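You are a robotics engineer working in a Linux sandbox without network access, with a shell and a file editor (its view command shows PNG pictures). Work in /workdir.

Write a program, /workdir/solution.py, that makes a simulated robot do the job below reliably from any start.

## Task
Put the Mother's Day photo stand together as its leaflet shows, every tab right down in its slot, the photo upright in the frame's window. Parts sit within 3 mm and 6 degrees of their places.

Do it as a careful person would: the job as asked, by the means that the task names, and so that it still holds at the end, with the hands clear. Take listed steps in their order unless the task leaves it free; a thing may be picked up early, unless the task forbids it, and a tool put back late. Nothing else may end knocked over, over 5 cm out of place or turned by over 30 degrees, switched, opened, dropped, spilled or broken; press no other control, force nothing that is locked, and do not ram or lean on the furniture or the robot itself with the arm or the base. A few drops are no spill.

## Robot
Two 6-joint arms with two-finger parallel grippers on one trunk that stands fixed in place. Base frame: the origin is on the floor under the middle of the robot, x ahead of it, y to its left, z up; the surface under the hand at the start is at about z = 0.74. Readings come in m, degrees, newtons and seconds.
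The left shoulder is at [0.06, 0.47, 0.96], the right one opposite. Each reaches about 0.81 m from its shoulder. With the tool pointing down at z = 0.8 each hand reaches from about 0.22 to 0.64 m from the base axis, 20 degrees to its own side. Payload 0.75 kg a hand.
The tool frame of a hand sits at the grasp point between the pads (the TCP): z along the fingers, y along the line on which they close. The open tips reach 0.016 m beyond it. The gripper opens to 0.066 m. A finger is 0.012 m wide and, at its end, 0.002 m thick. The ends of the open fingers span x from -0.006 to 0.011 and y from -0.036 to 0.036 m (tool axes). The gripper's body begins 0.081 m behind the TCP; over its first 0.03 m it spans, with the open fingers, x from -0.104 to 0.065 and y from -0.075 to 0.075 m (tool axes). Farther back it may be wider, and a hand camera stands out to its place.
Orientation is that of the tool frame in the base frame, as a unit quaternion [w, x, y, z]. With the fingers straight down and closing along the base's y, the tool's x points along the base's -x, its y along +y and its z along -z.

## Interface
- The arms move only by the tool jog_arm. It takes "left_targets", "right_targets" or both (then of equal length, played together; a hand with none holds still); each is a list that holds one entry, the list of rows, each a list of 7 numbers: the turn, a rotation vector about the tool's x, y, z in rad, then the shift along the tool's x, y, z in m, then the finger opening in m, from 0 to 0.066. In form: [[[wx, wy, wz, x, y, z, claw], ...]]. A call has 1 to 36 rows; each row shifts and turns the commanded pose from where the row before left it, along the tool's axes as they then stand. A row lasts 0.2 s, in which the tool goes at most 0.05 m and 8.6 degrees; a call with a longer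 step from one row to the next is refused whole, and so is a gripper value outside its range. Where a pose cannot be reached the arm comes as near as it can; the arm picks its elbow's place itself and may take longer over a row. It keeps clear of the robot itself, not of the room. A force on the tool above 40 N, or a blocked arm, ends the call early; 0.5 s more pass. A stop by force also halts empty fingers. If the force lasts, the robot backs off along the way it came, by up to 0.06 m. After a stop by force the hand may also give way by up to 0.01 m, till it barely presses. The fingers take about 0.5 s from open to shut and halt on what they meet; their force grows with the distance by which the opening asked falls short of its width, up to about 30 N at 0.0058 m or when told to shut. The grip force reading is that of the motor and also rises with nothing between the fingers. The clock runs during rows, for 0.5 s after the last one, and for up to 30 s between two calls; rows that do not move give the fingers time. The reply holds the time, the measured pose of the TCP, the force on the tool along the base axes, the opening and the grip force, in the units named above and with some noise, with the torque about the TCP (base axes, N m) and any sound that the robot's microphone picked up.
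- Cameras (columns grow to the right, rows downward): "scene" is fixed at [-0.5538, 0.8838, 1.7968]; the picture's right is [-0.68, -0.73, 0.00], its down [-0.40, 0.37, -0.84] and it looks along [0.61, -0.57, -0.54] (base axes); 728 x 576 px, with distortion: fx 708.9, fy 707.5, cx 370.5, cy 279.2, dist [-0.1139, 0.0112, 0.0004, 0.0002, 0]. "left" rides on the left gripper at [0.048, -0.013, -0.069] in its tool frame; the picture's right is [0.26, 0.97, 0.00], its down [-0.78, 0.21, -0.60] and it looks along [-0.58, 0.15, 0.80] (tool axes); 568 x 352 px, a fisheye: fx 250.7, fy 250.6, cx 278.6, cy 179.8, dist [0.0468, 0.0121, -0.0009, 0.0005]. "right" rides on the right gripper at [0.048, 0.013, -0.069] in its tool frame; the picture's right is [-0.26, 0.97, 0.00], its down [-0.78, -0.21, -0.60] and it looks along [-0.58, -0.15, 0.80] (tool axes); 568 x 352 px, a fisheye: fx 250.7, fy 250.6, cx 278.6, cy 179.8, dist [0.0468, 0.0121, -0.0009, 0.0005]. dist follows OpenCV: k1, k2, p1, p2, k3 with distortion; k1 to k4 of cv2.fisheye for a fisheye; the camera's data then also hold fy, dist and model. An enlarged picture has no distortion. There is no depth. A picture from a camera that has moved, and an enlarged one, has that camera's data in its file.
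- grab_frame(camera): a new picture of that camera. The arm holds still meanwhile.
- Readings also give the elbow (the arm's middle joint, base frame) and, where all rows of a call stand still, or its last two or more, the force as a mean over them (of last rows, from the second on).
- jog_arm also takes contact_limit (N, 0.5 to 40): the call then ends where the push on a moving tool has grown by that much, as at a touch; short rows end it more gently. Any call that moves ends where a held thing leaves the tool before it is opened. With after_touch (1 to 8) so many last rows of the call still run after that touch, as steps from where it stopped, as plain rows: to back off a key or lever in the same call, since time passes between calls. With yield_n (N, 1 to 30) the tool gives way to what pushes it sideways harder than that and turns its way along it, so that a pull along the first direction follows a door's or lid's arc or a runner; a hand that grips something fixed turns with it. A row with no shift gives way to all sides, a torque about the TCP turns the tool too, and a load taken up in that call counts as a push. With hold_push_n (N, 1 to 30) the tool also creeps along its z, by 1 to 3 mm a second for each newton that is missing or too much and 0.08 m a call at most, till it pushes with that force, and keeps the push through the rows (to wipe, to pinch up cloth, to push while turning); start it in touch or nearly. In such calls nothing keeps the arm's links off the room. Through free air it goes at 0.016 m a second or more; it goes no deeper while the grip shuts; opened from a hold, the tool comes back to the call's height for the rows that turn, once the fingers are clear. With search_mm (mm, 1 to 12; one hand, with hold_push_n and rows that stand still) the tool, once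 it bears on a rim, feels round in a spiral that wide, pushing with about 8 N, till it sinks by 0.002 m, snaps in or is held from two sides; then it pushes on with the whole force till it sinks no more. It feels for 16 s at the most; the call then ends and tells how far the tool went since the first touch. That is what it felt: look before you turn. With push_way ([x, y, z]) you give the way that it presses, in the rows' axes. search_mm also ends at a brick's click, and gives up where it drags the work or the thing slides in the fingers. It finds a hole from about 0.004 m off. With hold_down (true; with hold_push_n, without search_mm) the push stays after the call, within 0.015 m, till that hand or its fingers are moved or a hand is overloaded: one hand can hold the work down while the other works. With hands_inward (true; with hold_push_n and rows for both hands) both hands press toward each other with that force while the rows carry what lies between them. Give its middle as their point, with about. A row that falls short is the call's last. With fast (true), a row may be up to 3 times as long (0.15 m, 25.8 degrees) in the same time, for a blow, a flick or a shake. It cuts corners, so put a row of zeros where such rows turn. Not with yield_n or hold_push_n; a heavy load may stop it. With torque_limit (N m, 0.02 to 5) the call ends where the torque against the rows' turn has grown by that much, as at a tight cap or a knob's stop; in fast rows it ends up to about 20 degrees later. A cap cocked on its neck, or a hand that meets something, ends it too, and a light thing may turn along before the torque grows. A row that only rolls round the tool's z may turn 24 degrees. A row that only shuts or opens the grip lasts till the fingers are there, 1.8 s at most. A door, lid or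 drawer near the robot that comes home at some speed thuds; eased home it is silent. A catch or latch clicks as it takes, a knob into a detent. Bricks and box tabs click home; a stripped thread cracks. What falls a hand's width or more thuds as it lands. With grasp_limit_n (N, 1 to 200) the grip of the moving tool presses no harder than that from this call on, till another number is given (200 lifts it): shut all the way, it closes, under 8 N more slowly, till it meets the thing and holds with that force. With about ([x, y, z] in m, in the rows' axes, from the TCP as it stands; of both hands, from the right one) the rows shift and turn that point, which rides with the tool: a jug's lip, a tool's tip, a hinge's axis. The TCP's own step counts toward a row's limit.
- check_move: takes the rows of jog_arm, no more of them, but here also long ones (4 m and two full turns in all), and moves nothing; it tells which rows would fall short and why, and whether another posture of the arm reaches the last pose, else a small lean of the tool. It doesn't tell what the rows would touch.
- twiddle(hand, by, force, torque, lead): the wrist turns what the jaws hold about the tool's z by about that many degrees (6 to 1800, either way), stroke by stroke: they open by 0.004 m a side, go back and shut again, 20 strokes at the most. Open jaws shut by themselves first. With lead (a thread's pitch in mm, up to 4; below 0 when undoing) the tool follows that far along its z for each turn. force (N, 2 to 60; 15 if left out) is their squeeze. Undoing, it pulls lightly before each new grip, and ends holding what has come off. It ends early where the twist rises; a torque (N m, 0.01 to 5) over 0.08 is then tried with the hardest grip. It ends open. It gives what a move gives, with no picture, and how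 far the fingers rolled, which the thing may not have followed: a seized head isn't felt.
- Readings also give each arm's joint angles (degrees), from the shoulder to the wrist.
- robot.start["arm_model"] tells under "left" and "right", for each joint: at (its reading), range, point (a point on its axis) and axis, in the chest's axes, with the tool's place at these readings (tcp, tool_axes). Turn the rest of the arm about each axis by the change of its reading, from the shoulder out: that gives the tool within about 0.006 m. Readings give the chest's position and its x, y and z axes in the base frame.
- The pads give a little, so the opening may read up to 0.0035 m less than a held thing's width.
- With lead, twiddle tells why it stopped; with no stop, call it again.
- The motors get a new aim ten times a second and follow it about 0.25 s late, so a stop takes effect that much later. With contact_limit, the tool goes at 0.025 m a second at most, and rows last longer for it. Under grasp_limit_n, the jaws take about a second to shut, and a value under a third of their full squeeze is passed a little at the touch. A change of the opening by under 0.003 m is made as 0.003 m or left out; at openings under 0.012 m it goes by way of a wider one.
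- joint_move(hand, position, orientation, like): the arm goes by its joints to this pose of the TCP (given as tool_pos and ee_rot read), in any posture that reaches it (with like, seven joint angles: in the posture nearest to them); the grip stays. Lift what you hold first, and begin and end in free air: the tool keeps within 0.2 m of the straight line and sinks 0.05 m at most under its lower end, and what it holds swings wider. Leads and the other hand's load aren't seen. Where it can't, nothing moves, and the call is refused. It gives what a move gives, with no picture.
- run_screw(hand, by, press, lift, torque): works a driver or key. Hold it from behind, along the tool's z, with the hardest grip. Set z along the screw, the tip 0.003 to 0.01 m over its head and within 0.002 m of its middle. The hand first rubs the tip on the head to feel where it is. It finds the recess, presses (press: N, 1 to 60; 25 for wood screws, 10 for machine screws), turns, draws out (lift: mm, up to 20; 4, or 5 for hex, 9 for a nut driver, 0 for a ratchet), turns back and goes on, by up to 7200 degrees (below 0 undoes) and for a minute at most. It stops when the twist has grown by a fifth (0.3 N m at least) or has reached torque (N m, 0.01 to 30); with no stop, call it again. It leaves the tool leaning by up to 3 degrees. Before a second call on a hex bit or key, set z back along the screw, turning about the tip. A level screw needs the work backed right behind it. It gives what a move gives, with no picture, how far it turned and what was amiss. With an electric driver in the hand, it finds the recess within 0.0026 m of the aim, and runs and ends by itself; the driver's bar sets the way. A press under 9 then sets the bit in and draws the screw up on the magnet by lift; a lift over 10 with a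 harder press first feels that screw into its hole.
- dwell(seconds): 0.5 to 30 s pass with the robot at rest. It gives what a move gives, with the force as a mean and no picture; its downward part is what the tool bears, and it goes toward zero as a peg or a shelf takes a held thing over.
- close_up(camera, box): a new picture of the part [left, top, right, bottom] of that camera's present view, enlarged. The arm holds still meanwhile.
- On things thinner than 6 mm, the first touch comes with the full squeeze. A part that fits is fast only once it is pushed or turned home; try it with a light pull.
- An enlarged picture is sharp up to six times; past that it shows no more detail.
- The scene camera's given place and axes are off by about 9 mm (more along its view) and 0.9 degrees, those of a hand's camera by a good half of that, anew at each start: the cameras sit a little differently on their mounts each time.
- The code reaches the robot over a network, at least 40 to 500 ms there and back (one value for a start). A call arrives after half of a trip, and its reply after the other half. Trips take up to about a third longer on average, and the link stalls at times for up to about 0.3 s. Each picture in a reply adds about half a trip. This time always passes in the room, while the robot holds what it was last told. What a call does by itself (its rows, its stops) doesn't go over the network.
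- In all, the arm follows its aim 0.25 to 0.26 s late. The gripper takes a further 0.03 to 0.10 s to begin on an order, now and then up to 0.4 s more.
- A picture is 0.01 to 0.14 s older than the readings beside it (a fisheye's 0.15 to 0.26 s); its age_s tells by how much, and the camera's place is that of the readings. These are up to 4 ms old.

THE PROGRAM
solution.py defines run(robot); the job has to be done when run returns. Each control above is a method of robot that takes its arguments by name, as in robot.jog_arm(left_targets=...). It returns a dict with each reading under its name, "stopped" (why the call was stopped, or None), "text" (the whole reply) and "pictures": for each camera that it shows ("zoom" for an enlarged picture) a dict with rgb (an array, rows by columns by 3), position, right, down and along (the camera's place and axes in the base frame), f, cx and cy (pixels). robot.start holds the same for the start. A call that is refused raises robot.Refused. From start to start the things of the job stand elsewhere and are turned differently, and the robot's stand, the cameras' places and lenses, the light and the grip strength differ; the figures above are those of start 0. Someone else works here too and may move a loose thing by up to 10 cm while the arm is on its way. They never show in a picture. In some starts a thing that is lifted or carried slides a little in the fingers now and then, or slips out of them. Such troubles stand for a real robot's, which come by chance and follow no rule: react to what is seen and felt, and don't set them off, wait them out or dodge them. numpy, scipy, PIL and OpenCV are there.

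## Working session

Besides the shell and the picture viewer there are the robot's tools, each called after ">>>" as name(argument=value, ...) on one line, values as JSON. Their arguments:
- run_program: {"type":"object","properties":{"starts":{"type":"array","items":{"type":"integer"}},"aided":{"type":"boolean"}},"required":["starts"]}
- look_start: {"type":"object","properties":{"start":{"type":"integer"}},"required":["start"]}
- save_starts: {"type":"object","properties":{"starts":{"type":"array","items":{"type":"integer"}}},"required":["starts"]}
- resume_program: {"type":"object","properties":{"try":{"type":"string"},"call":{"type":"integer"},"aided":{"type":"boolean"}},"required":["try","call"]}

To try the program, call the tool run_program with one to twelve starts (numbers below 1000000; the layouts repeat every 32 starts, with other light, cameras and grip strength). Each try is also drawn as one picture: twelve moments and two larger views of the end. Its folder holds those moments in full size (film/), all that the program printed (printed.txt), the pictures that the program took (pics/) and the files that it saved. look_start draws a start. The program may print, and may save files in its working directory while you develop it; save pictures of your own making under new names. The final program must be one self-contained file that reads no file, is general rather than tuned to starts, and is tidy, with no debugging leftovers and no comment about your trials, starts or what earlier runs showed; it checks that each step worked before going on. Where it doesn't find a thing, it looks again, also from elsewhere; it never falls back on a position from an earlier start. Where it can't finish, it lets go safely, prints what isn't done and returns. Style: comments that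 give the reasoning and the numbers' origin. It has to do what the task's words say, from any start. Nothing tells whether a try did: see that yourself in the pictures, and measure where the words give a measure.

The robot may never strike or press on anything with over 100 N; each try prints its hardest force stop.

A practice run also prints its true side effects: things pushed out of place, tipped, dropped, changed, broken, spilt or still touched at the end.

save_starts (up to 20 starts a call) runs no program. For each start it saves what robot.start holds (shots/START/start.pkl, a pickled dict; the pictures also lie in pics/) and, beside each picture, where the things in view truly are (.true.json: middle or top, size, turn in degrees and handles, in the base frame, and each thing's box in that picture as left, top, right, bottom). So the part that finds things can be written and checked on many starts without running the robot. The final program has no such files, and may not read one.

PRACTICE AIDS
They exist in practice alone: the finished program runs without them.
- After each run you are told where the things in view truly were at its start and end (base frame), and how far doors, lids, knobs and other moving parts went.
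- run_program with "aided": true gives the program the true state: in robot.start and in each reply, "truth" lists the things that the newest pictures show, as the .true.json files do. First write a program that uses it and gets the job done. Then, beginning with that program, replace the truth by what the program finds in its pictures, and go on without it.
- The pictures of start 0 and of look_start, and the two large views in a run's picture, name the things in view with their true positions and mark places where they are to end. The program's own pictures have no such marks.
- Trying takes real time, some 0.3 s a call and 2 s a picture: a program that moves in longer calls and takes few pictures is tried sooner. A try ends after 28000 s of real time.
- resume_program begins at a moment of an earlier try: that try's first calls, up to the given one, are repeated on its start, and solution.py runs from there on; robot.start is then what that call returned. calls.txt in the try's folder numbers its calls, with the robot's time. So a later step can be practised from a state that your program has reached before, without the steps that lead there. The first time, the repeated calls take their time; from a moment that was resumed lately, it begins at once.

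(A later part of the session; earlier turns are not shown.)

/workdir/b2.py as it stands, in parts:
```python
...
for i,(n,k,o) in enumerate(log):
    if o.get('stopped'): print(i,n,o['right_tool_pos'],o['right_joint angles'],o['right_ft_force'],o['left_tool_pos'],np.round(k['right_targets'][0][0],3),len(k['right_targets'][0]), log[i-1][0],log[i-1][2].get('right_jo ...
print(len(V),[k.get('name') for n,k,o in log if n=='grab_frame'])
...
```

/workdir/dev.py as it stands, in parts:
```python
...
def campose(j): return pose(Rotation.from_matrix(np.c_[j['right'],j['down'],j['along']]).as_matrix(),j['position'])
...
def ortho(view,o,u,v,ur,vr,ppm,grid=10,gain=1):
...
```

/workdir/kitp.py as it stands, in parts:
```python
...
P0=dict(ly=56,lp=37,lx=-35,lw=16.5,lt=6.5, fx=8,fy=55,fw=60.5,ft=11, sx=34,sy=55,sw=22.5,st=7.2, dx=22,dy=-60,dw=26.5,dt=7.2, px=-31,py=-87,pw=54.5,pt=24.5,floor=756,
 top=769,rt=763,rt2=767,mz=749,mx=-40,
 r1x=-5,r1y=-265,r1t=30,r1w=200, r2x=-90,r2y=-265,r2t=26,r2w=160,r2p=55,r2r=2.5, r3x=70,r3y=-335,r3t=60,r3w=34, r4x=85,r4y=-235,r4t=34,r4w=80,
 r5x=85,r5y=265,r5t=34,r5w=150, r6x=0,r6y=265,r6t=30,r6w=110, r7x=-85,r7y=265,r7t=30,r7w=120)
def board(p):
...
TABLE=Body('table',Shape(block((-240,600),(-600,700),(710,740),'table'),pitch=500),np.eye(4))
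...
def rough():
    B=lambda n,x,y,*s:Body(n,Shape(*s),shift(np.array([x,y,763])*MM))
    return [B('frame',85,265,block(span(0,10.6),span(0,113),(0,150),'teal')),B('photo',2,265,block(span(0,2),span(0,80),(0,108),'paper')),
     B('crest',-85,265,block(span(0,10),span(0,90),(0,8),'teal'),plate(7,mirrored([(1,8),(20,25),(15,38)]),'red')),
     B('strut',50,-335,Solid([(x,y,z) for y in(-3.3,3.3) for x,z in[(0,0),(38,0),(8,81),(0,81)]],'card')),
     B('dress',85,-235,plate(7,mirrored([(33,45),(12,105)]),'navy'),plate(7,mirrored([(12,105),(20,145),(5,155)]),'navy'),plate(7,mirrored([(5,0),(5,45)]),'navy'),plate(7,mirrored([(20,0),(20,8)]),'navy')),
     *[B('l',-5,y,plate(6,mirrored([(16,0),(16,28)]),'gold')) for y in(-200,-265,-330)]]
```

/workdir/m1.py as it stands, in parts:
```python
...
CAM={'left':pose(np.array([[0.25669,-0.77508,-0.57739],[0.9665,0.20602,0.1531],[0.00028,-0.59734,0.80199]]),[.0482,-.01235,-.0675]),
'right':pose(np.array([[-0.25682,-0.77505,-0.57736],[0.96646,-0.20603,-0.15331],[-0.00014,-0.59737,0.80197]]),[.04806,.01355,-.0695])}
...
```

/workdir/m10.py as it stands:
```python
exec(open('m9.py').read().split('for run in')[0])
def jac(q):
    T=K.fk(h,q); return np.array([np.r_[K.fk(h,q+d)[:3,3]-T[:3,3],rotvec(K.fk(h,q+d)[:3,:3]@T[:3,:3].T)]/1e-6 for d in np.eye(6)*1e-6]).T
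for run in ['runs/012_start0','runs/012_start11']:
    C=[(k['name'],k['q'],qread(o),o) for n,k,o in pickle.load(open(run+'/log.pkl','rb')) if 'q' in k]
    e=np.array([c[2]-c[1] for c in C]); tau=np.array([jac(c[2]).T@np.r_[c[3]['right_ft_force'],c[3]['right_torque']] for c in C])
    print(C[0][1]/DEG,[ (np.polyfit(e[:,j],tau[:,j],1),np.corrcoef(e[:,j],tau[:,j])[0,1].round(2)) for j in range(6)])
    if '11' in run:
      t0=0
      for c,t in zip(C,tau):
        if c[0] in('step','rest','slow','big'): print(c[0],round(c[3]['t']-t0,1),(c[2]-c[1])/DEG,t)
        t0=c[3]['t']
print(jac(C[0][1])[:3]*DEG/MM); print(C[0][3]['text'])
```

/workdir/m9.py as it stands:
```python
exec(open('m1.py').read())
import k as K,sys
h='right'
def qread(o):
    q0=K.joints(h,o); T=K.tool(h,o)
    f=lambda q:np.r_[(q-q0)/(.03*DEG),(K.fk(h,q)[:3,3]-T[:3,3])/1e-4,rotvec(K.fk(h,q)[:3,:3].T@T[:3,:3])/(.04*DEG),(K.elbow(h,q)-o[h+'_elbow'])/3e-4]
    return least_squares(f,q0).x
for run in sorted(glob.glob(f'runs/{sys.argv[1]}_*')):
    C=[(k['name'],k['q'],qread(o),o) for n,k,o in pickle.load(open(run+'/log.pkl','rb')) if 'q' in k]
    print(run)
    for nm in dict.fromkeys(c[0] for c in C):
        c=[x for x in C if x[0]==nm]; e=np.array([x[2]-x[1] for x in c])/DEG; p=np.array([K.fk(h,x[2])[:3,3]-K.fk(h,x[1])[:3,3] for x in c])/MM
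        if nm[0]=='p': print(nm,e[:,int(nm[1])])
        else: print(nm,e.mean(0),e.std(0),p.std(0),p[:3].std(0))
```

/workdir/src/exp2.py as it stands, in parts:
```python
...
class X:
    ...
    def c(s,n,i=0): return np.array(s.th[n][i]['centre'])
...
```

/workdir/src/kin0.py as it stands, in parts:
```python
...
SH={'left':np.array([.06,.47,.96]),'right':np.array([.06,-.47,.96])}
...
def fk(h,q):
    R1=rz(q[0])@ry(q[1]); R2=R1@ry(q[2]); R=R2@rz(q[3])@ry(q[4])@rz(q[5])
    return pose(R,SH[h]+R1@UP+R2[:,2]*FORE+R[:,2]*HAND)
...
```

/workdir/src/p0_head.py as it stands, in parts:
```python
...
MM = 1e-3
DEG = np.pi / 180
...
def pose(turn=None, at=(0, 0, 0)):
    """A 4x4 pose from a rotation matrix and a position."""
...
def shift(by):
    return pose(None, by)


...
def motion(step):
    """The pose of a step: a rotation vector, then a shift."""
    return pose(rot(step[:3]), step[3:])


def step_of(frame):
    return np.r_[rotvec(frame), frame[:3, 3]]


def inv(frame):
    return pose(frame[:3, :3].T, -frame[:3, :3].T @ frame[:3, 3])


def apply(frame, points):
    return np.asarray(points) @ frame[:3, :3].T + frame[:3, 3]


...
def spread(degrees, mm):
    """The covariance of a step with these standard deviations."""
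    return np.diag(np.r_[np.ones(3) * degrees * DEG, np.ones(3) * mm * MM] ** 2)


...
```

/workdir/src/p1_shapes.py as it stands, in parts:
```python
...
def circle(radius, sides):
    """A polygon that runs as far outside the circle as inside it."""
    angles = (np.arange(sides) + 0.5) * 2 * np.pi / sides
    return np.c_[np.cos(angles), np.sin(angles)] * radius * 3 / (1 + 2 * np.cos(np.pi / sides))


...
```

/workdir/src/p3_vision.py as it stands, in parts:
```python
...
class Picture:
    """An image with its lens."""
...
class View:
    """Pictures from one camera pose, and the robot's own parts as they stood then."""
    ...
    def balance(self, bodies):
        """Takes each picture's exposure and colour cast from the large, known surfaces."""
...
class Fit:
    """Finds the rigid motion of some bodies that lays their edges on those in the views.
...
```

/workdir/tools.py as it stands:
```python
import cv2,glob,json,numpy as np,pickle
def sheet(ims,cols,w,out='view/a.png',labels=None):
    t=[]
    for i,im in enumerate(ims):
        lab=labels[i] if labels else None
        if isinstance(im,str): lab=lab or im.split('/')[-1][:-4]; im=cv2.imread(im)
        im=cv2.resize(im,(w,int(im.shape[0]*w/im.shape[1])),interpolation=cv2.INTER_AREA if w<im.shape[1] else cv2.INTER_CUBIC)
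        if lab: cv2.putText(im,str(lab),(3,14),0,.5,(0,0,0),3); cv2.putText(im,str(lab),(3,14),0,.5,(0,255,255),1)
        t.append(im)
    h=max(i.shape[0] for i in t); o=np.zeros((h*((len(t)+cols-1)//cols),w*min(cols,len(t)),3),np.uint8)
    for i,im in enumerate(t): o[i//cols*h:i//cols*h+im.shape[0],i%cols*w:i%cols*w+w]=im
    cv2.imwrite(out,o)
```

```bash
cd /workdir && cat > m12.py <<'E'
exec(open('m10.py').read().split("for run in ['")[0])
S=pickle.load(open('sysid.pkl','rb'))
def frames(q):
    T=shift(K.SH[h]); out=[]
    for a,ax,off in zip(q,(Z,Y,Y,Z,Y,Z),(0*Z,0*Z,K.UP,Z*.3,0*Z,0*Z)):
        T=T@pose(rot(ax*a),off); out.append(T)
    return out
AX=np.array((Z,Y,Y,Z,Y,Z))
def grav(q):
    F=frames(q); ms=[(1,K.UP*.65,.8),(2,Z*.17,.74),(5,Z*.09,.8)]
    return np.array([sum(np.cross(apply(F[i],c)-F[j][:3,3],-Z*9.81*m)@(F[j][:3,:3]@AX[j]) for i,c,m in ms if i>=j) for j in range(6)])
def model(p,q,g,kind):
    d=p[:6]*DEG*2
    if 'f' in kind: d=d+p[12:18]*g*DEG*np.array([0,.5,.5,2,2,0])
    if 's' in kind: d=d+p[24:30]*(q-qm)*.02
    if 'e' in kind: d=d+(p[30:36]*np.sin(q)+p[36:42]*np.cos(q))*DEG
    if '2' in kind: d=d+(p[42:48]*np.sin(2*q)+p[48:54]*np.cos(2*q))*DEG*.5
    T=K.fk(h,q+d)@CAM[h]@motion(p[6:12]*np.r_[[.5*DEG]*3,[4*MM]*3])
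    if 'b' in kind: T=shift(K.SH[h])@motion(p[18:24]*np.r_[[.5*DEG]*3,[4*MM]*3])@shift(-K.SH[h])@T
    return T
for s in S:
    D=[d for d in S[s][0] if d['name']=='rand' and d['share']>.5]; G=[grav(d['q']) for d in D]; qm=np.mean([d['q'] for d in D],0)
    print(s,len(D),np.std([d['q'] for d in D],0)/DEG)
    for kind in ['','f','b','fb','fbs','fbe','fbe2']:
        def res(p): return np.array([step_of(inv(model(p,d['q'],g,kind))@d['T']) for d,g in zip(D,G)])/np.r_[[DEG]*3,[MM]*3]
        r=least_squares(lambda p:np.r_[(res(p)/np.r_[[.1]*3,[.4]*3]).ravel(),p],np.zeros(54),loss='soft_l1',max_nfev=12); p=r.x
        print(kind,np.median(abs(res(p)),0)*1.48,abs(res(p)).max(0))
        if kind in('f','fb','fbs'): print('    off',p[:6]*2,'cam',p[6:12]*[.5,.5,.5,4,4,4],'flex',p[12:18]*[0,.5,.5,2,2,0],'base',p[18:24]*[.5,.5,.5,4,4,4],p[24:30]*2)
E
python3 m12.py
```

```text
0 28 [ 11.81  13.7   25.03  46.    17.47 105.86]
 [0.36 0.33 0.13 0.91 1.03 0.98] [0.92 0.61 0.26 2.25 1.65 2.84]
f [0.34 0.34 0.11 1.01 1.   0.77] [0.9  0.55 0.21 2.45 1.86 2.02]
    off [-1.75  0.46 -0.72  3.8   2.34 -0.89] cam [ 0.24 -0.12 -0.11 -2.86  1.21  9.21] flex [ 0.   -0.04 -0.08  0.3   0.07  0.  ] base [0. 0. 0. 0. 0. 0.] [0. 0. 0. 0. 0. 0.]
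b [0.06 0.06 0.06 0.3  0.41 0.31] [0.38 0.13 0.15 1.07 1.23 0.71]
fb [0.19 0.11 0.14 0.94 1.04 1.06] [0.54 0.29 0.33 3.45 3.42 1.87]
    off [-1.32  0.38 -0.81  3.51  2.14 -0.61] cam [ 0.17  0.01 -0.01 -2.15  2.    5.51] flex [-0.   -0.01 -0.01 -0.05 -0.19 -0.  ] base [ 0.29  0.25 -0.08  1.31 -1.21 -1.97] [0. 0. 0. 0. 0. 0.]
fbs [0.19 0.11 0.16 0.98 1.08 1.04] [0.59 0.31 0.47 3.66 3.71 1.9 ]
    off [-1.31  0.45 -0.68  3.53  2.07 -0.62] cam [ 0.16  0.01 -0.01 -2.07  2.22  5.25] flex [-0.   -0.02 -0.04  0.   -0.17 -0.  ] base [ 0.28  0.25 -0.08  1.25 -1.15 -1.8 ] [-0.24 -0.43 -0.34  0.08 -0.24 -0.05]
fbe [0.2  0.19 0.19 0.72 0.78 0.55] [0.63 0.32 0.36 1.99 2.17 1.24]
fbe2 [0.05 0.06 0.06 0.29 0.39 0.22] [0.43 0.11 0.16 0.82 1.23 0.64]
6 28 [ 12.71  14.55  25.69  48.83  16.84 111.02]
 [0.09 0.11 0.08 0.44 0.72 0.38] [0.25 0.33 0.22 2.12 2.84 1.34]
f [0.09 0.11 0.06 0.4  0.81 0.24] [0.26 0.29 0.23 1.99 2.78 1.21]
    off [ 0.71  0.55 -0.15 -2.22 -0.12  1.76] cam [-0.07 -0.06  0.    5.59 -3.5   3.95] flex [-0.   -0.02 -0.02 -0.25  0.03  0.  ] base [0. 0. 0. 0. 0. 0.] [0. 0. 0. 0. 0. 0.]
b [0.12 0.06 0.06 0.29 0.42 0.2 ] [0.18 0.12 0.12 0.87 2.41 0.47]
fb [0.1  0.07 0.04 0.32 0.45 0.17] [0.21 0.12 0.13 0.77 2.35 0.48]
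    off [ 0.55 -0.17  0.35 -2.08 -0.16  1.64] cam [-0.   -0.17 -0.08  5.67 -3.14  4.42] flex [-0.    0.   -0.   -0.12 -0.1   0.  ] base [-0.25 -0.06  0.03  1.12  2.56 -0.1 ] [0. 0. 0. 0. 0. 0.]
fbs [0.1  0.06 0.05 0.31 0.45 0.22] [0.21 0.12 0.13 0.75 2.41 0.44]
    off [ 0.56  0.22  0.09 -2.07 -0.17  1.65] cam [-0.01 -0.16 -0.07  5.64 -3.14  4.37] flex [ 0.   -0.04  0.06 -0.1  -0.13  0.  ] base [-0.22 -0.09  0.03  0.93  2.25  0.16] [-0.13  0.42  0.07  0.01  0.03  0.01]
fbe [0.11 0.06 0.05 0.28 0.41 0.28] [0.19 0.13 0.1  0.78 2.39 0.46]
fbe2 [0.11 0.06 0.03 0.29 0.41 0.23] [0.19 0.1  0.1  0.71 2.36 0.48]
11 27 [ 11.51  13.95  25.07  44.86  18.   107.63]
 [0.08 0.12 0.1  0.84 0.92 0.45] [0.43 0.28 0.13 3.71 9.38 1.99]
f [0.12 0.1  0.08 0.65 0.96 0.4 ] [0.4  0.3  0.14 3.6  9.43 1.45]
    off [ 1.12  1.13 -0.72 -3.57  0.76  1.99] cam [ 0.43  0.01  0.17 -4.1   2.07  5.05] flex [-0.   -0.04 -0.02 -0.27 -0.06  0.  ] base [0. 0. 0. 0. 0. 0.] [0. 0. 0. 0. 0. 0.]
b [0.1  0.06 0.05 0.35 0.34 0.23] [0.3  0.21 0.18 3.24 9.38 0.7 ]
fb [0.14 0.1  0.07 0.48 0.83 0.59] [0.45 0.3  0.14 3.31 9.44 1.18]
    off [ 0.97  0.77 -0.39 -3.44  0.84  1.84] cam [ 0.35 -0.04  0.18 -4.16  2.55  4.98] flex [-0.   -0.03 -0.07 -0.38 -0.34  0.  ] base [-0.14 -0.1   0.06  0.34  1.22 -1.21] [0. 0. 0. 0. 0. 0.]
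fbs [0.12 0.1  0.15 0.38 0.73 0.25] [0.34 0.3  0.21 3.09 9.11 0.8 ]
    off [ 0.97  0.59 -0.36 -3.42  0.73  1.8 ] cam [ 0.36 -0.06  0.17 -4.1   2.65  4.73] flex [-0.    0.   -0.05 -0.23 -0.28 -0.  ] base [-0.16 -0.12  0.06  0.45  1.31 -1.02] [-0.41 -0.38  0.03  0.13 -0.05  0.1 ]
fbe [0.1  0.06 0.07 0.21 0.39 0.26] [0.2  0.24 0.19 3.24 9.3  0.65]
fbe2 [0.09 0.06 0.06 0.26 0.4  0.25] [0.21 0.18 0.13 3.24 9.3  0.63]
```

```bash
cd /workdir
python3 - <<'E'
from tools import *
f=sorted(glob.glob('runs/007_start7/pics/*zoom.png'))+sorted(glob.glob('runs/008_start25/pics/*zoom.png'))
print(len(f))
sheet(f[:48],8,230,labels=[x[5:8]+':'+x.split('/')[-1][:3] for x in f[:48]])
E
python3 - <<'E'
import json,glob
for s in range(32):
    t=json.load(open(glob.glob(f'/workdir/shots/{s}/pics/*scene*.true.json')[0]))
    t=t if isinstance(t,list) else list(t.values())[0]
    print([int(x['yaw']) for x in t if 'hat' in x['name']],end=' ')
E
```

```text
48Traceback (most recent call last):
  File "<stdin>", line 5, in <module>
TypeError: 'float' object is not iterable
```

View /workdir/view/a.png

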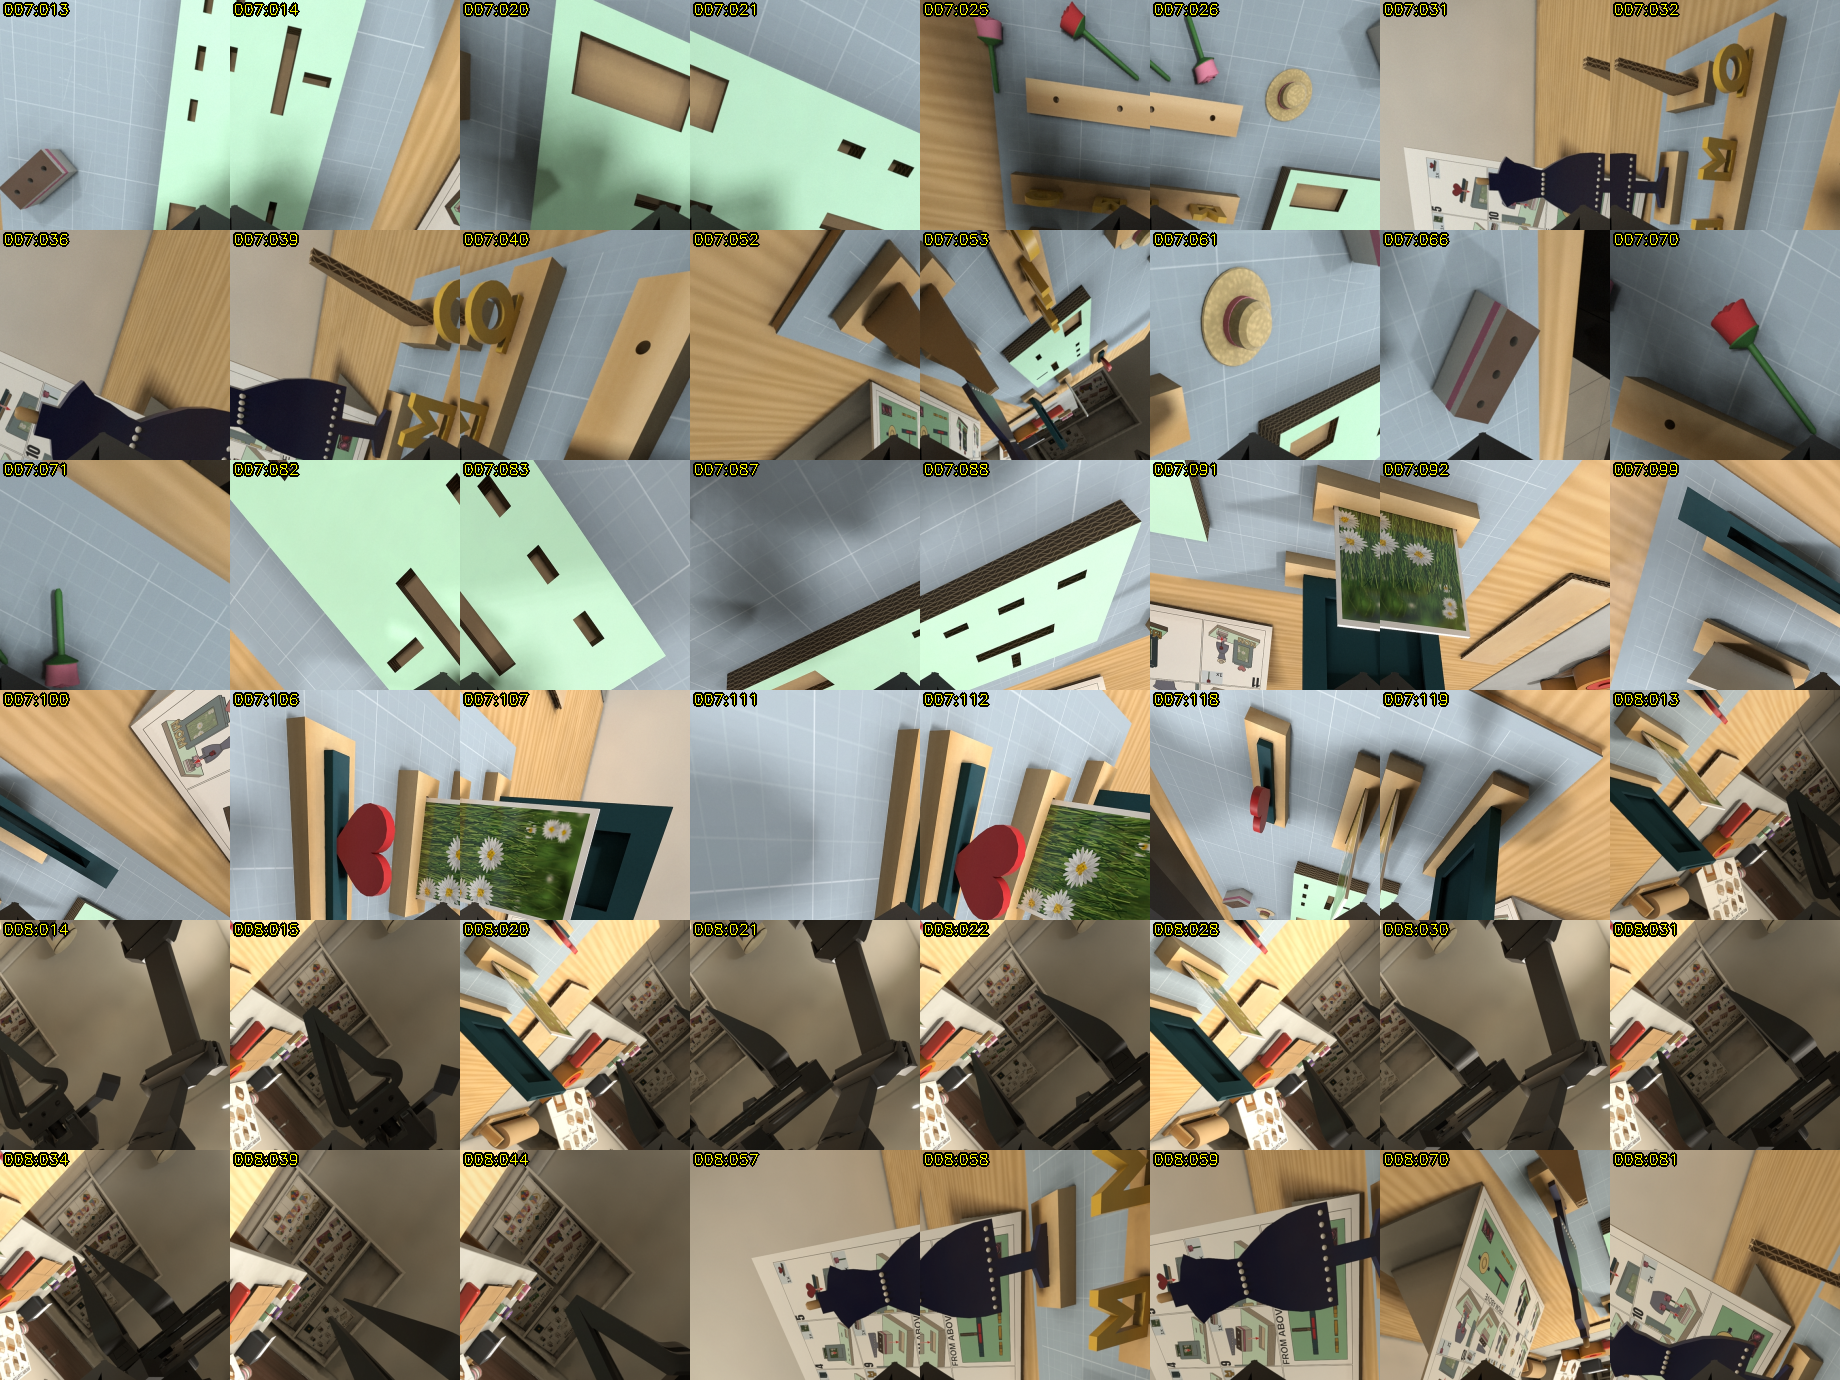

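View /workdir/view/scenes0.png

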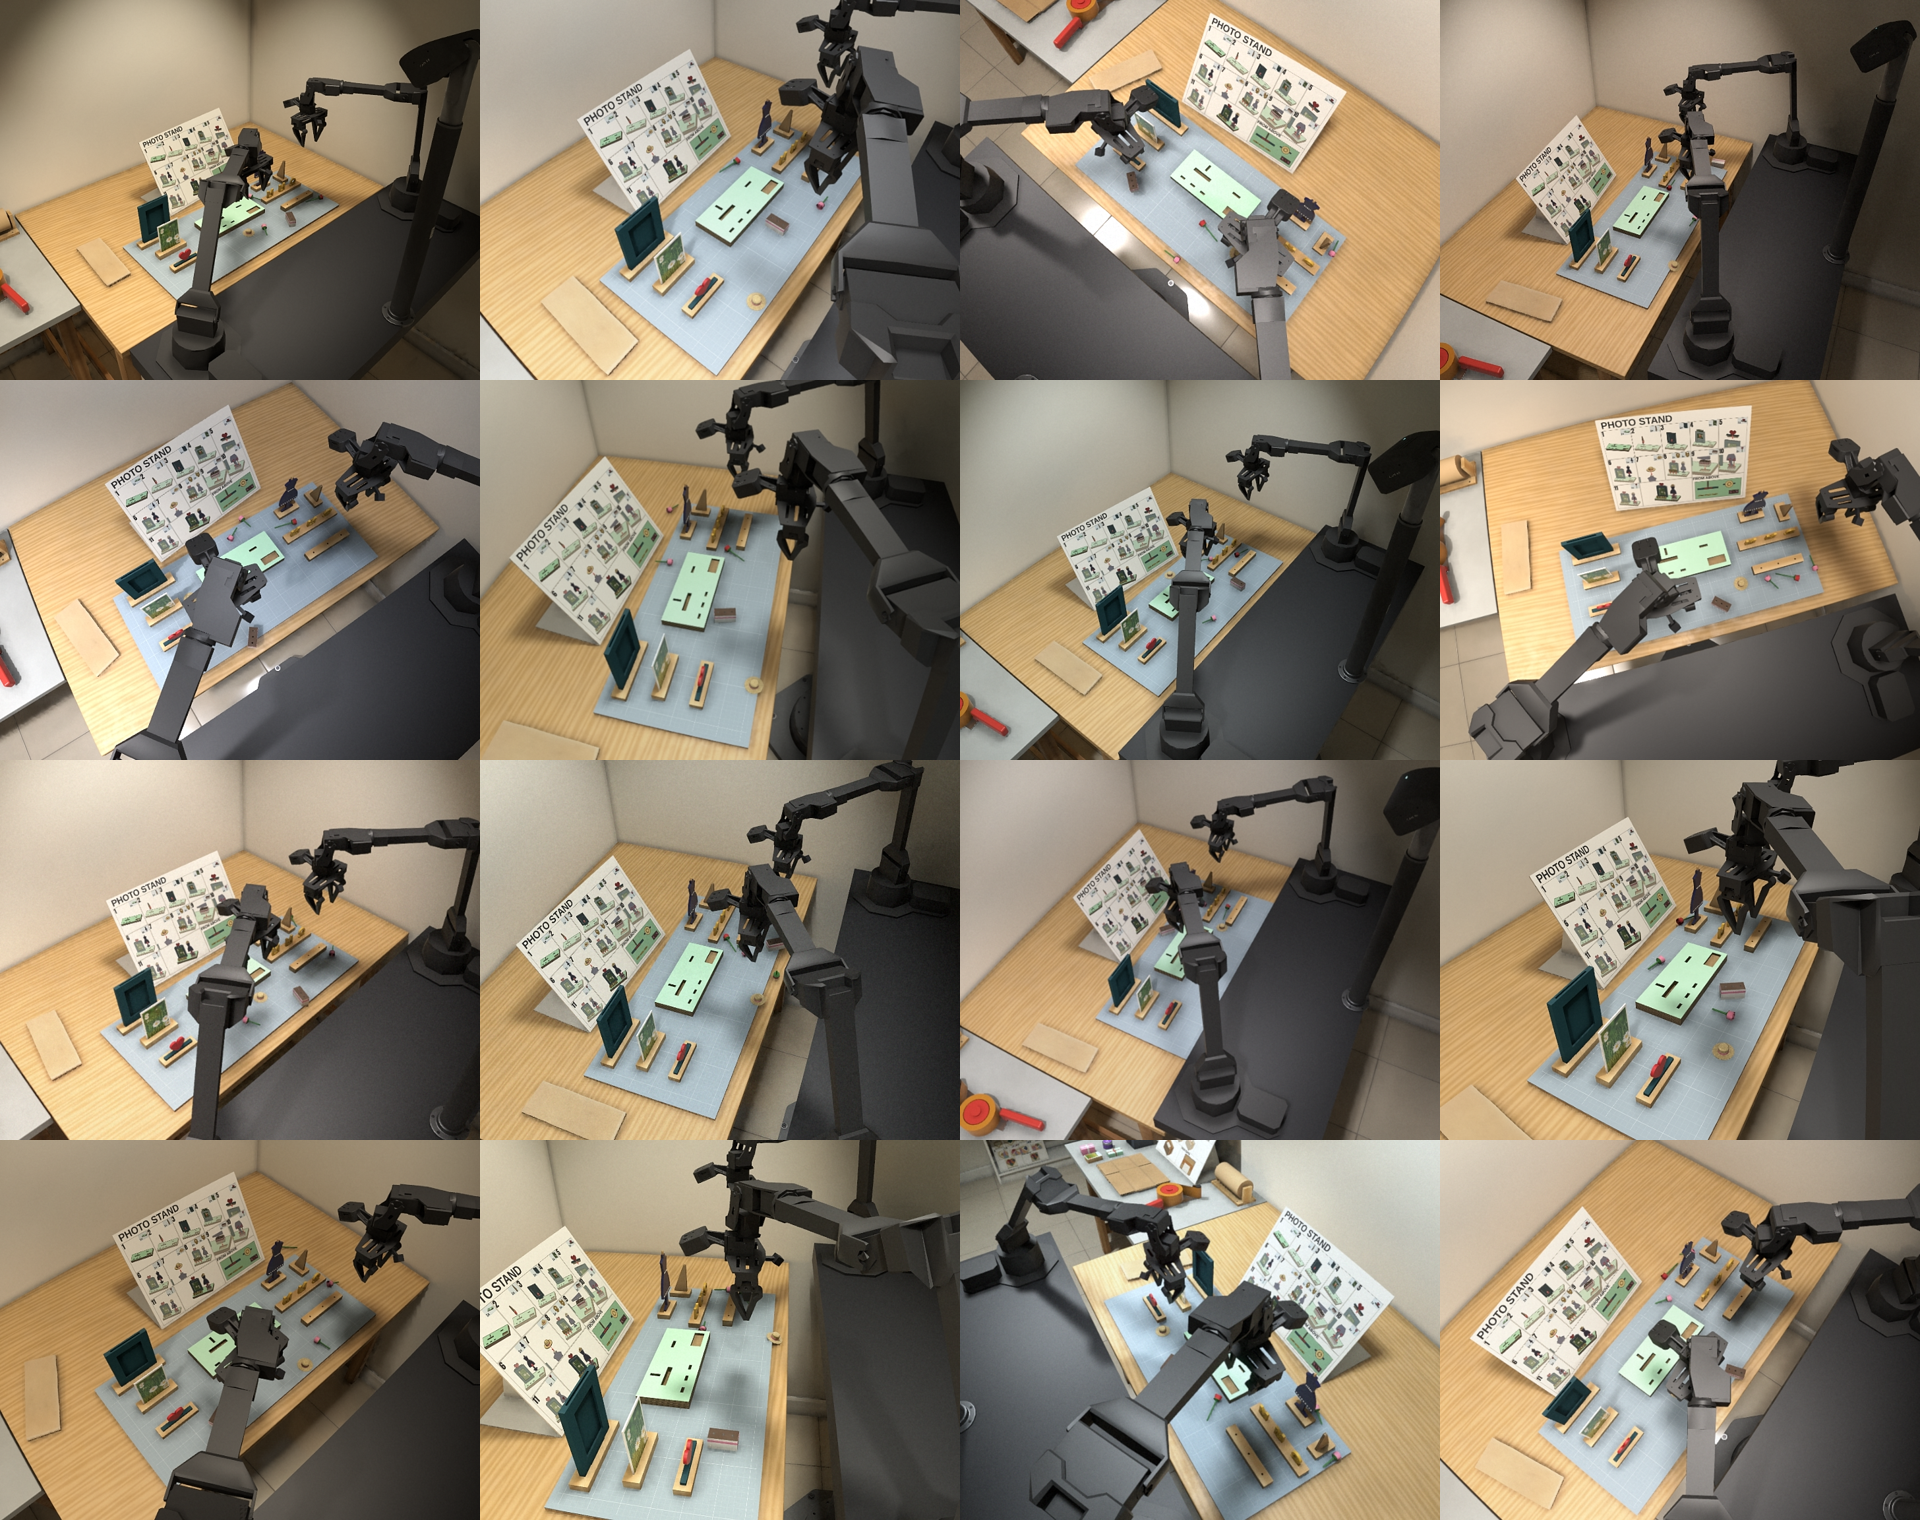

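```bash
cd /workdir && python3 - <<'E'
exec(open('m1.py').read())
f=glob.glob(f'/workdir/shots/0/pics/*scene*.true.json')[0]; t=json.load(open(f)); print(type(t), list(t)[:5] if isinstance(t,dict) else t[0])
st=pickle.load(open('shots/0/start.pkl','rb')); print({k:v for k,v in st['pictures']['scene'].items() if k!='rgb'}); print(list(st))
E
head -c 600 shots/0/pics/*scene*.true.json
```

```text
<class 'dict'> ['time_s', 'things']
{'position': array([-0.55,  0.88,  1.8 ]), 'right': array([-0.68, -0.73,  0.  ]), 'down': array([-0.4 ,  0.37, -0.84]), 'along': array([ 0.61, -0.57, -0.54]), 'f': 708.9, 'cx': 370.5, 'cy': 279.2, 'fy': 707.5, 'dist': array([-0.11,  0.01,  0.  ,  0.  ,  0.  ]), 'model': 'radial', 'age_s': 0.063}
['stopped', 'text', 't', 'left_tool_pos', 'left_ee_rot', 'left_ft_force', 'left_torque', 'left_width', 'left_grip_force', 'left_joint angles', 'left_elbow', 'right_tool_pos', 'right_ee_rot', 'right_ft_force', 'right_torque', 'right_width', 'right_grip_force', 'right_joint angles', 'right_elbow', 'chest position', 'chest axes', 'pictures', 'arm_model']
{"time_s": 0.0, "things": [{"name": "pocket frame", "centre": [0.587, 0.259, 0.831], "size": [0.113, 0.011, 0.163], "yaw": -90.0, "tilt": 0, "foot_top_z": [0.75, 0.913], "box": [208, 294, 258, 370]}, {"name": "mounted photo", "centre": [0.504, 0.259, 0.81], "size": [0.08, 0.002, 0.122], "yaw": -90.0, "tilt": 2, "foot_top_z": [0.749, 0.871], "box": [238, 330, 274, 383]}, {"name": "heart crest", "centre": [0.417, 0.259, 0.779], "size": [0.09, 0.01, 0.053], "yaw": -90.0, "tilt": 0, "foot_top_z": [0.752, 0.805], "box": [263, 376, 299, 406]}, {"name": "sloping strut", "centre": [0.571, -0.341, 0.79
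```

```bash
cd /workdir && cat >> dev.py <<'E'
def truth(s):
    out={}
    for f in glob.glob(f'/workdir/shots/{s%32}/pics/*.true.json'):
        for t in json.load(open(f))['things']:
            if t['centre'] not in [u['centre'] for u in out.get(t['name'],[])]: out.setdefault(t['name'],[]).append(t)
    return out
def origin(s): return np.array(truth(s)['pocket frame'][0]['centre'])*[1,1,0]-[.085,.265,0]
def startof(s): return pickle.load(open(f'/workdir/shots/{s}/start.pkl','rb'))
E
cat > m13.py <<'E'
exec(open('m1.py').read())
print([[int(t['yaw']) for t in truth(s).get('little sun hat',[])] for s in range(32)])
print(set(n for s in range(32) for n in truth(s)))
for s in range(32):
    t=truth(s); l=t.get('photo stand leaflet'); c=t.get('cardboard base')
    print(s,l and ((l[0]['centre']-origin(s))*1000,l[0]['yaw'],l[0]['size'] if s<2 else ''),c and ((c[0]['centre']-origin(s))*1000,c[0]['yaw'],c[0]['size'] if s<2 else ''),origin(s)[:2]*1000)
B=board(P0); R=rough(); ims=[]
for s in (0,6,10,3):
    j=startof(s)['pictures']['scene']; O=origin(s); v=View([Picture(j)],shift(-O)@campose(j)); v.balance(B+R+[TABLE])
    f=Fit([v],B+R,[TABLE],v.pose,spread(.8,8),spacing=4); v.pose=shift(O)@inv(f.moved)@v.pose; print(f.share,f.count,f.step[:3]/DEG,f.step[3:]/MM)
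    ims.append(ortho(v,(0,0,740 if s!=3 else 833),-Y,X,(-900,1000),(-300,1400),.45,grid=100,gain=1.6))
sheet(ims,2,855)
E
python3 m13.py
```

```text
[[-91], [50], [166], [-175], [157], [-132], [179], [-158], [-177], [69], [-94], [-81], [-112], [104], [122], [-53], [-53], [97], [178], [-86], [50], [7], [99], [-71], [-167], [-117], [103], [-58], [129], [-173], [109], [-5]]
{'navy dress form', 'letter m', 'mounted photo', 'photo stand leaflet', 'sloping strut', 'pocket frame', 'tall paper rose', 'letter o', 'short paper rose', 'heart crest', 'photo stand project board', 'little sun hat', 'matchbox planter', 'slotted base'}
0 None None [502.  -6.]
1 None None [502.  -6.]
2 (array([274.,  70., 873.]), -87.0, '') None [502.  -6.]
3 None None [502.  -6.]
4 None None [502.  -6.]
5 (array([268.,  -1., 873.]), -94.0, '') None [502.  -6.]
6 (array([272.,  33., 873.]), -97.0, '') None [452.  -6.]
7 None None [452. -56.]
8 (array([257., -26., 873.]), -92.0, '') None [502.  -6.]
9 None None [552.  -6.]
10 (array([273., -63., 873.]), -90.0, '') None [402.  -6.]
11 (array([271., -98., 873.]), -85.0, '') None [502.  -6.]
12 None None [552. -56.]
13 (array([265.,  21., 873.]), -91.0, '') None [502.  -6.]
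14 (array([286.,  16., 873.]), -91.0, '') None [ 452. -106.]
15 (array([265.,  78., 873.]), -85.0, '') None [502.  -6.]
16 None None [552.  -6.]
17 None None [552. -56.]
18 None None [502.  -6.]
19 None None [502.  -6.]
20 (array([275.,  16., 873.]), -97.0, '') None [ 502. -106.]
21 (array([248.,  64., 873.]), -90.0, '') None [502.  -6.]
22 None None [ 552. -106.]
23 (array([265.,  40., 873.]), -94.0, '') None [502.  -6.]
24 None None [502.  -6.]
25 (array([281., -87., 873.]), -100.0, '') None [502.  -6.]
26 (array([279., -68., 873.]), -91.0, '') None [ 452. -106.]
27 None None [502.  -6.]
28 None None [502.  -6.]
29 None None [502.  -6.]
30 None None [502. -56.]
31 None None [502.  -6.]
0.7490297542043984 773 [0.09 0.55 0.67] [-0.29  2.6   3.12]
0.7186206896551725 725 [ 0.19 -0.54 -0.17] [-2.63 -0.26 -4.66]
0.6768211920529801 755 [ 1.08 -1.04 -0.6 ] [-3.89 -0.16 -2.3 ]
0.8248587570621468 708 [ 0.32 -0.94  0.25] [-2.95 -1.64 -2.4 ]
```

View /workdir/view/a.png

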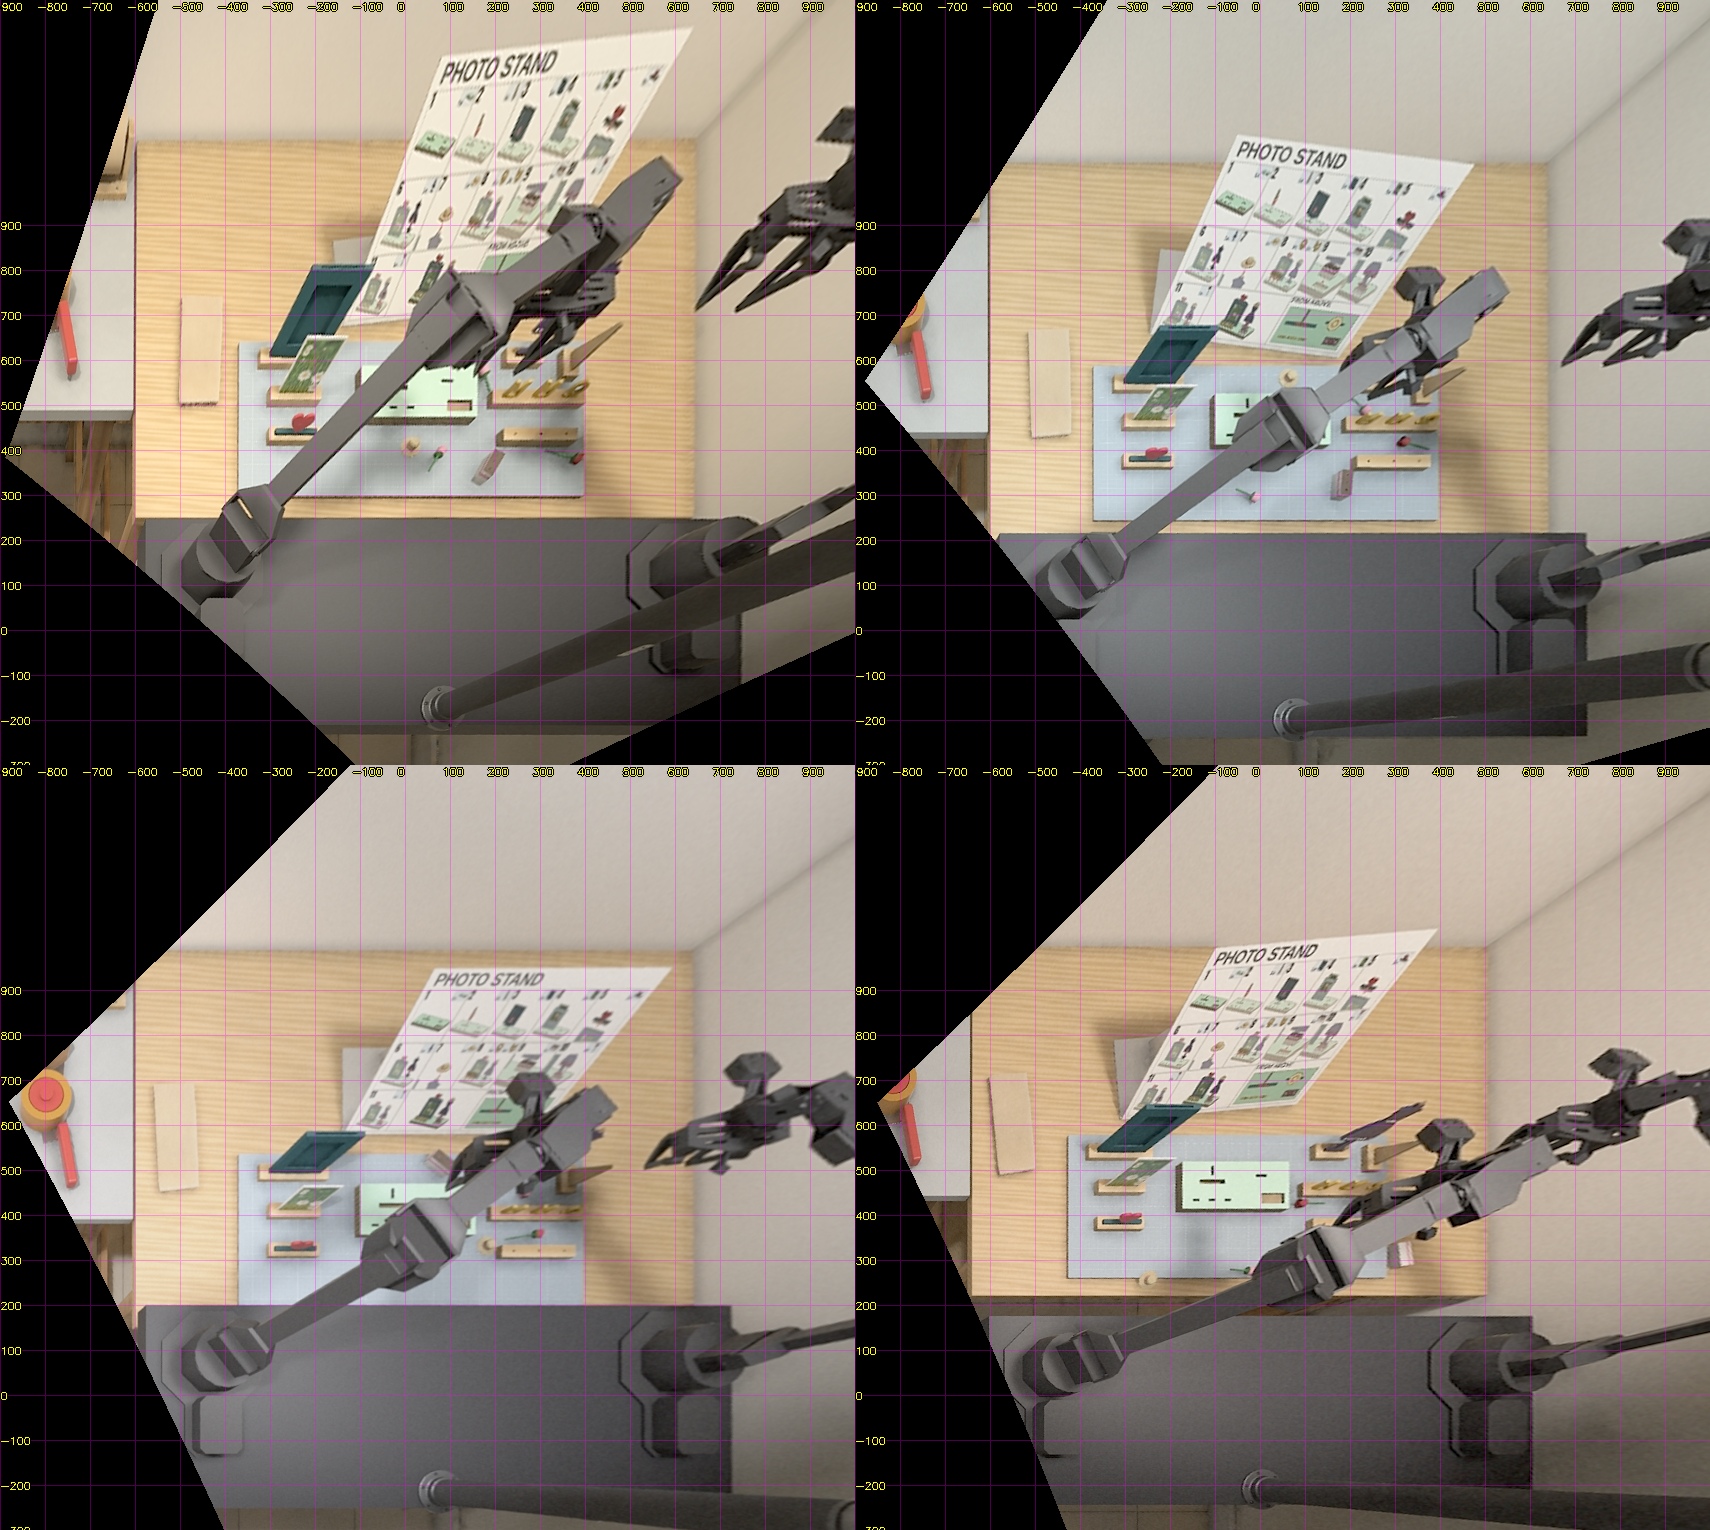

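```bash
cd /workdir
cat > m14.py <<'E'
exec(open('m12.py').read().split("def model")[0])
ims=[]
for s in S:
    log=pickle.load(open(f'runs/009_start{s}/log.pkl','rb')); L=[(k,o) for n,k,o in log if n=='jog_arm' and 'right_targets' in k]; P=[]
    for i,(k,o) in enumerate(L):
        if k.get('name')=='r': q=qread(o); P.append((q-k['q'],q-qread(L[i-2][1]),grav(q),qread(L[i-1][1])-q))
    e,d,g,cr=np.array(P).transpose(1,0,2); print('creep',abs(cr).mean(0)/DEG)
    for j in range(6):
        im=np.full((300,300,3),255,np.uint8); gs=max(abs(g[:,j]).max(),.01); es=4 if j==1 else 2
        for y in range(-4,5): cv2.line(im,(0,int(150-y*140/es)),(300,int(150-y*140/es)),(200,200,200) if y else (0,0,0))
        cv2.line(im,(150,0),(150,300),(0,0,0))
        for a,b,c in zip(e[:,j]/DEG,d[:,j]/DEG,g[:,j]):
            if abs(b)>2: cv2.circle(im,(int(150+c/gs*140),int(150-a*140/es)),3,(0,0,255) if b>0 else (255,0,0),-1)
        cv2.putText(im,f'{s} j{j+1} g{gs:.1f}',(5,290),0,.5,(0,0,0)); ims.append(im)
sheet(ims,6,300)
E
python3 m14.py
```

```text
creep [0. 0. 0. 0. 0. 0.]
creep [0. 0. 0. 0. 0. 0.]
creep [0. 0. 0. 0. 0. 0.]
```

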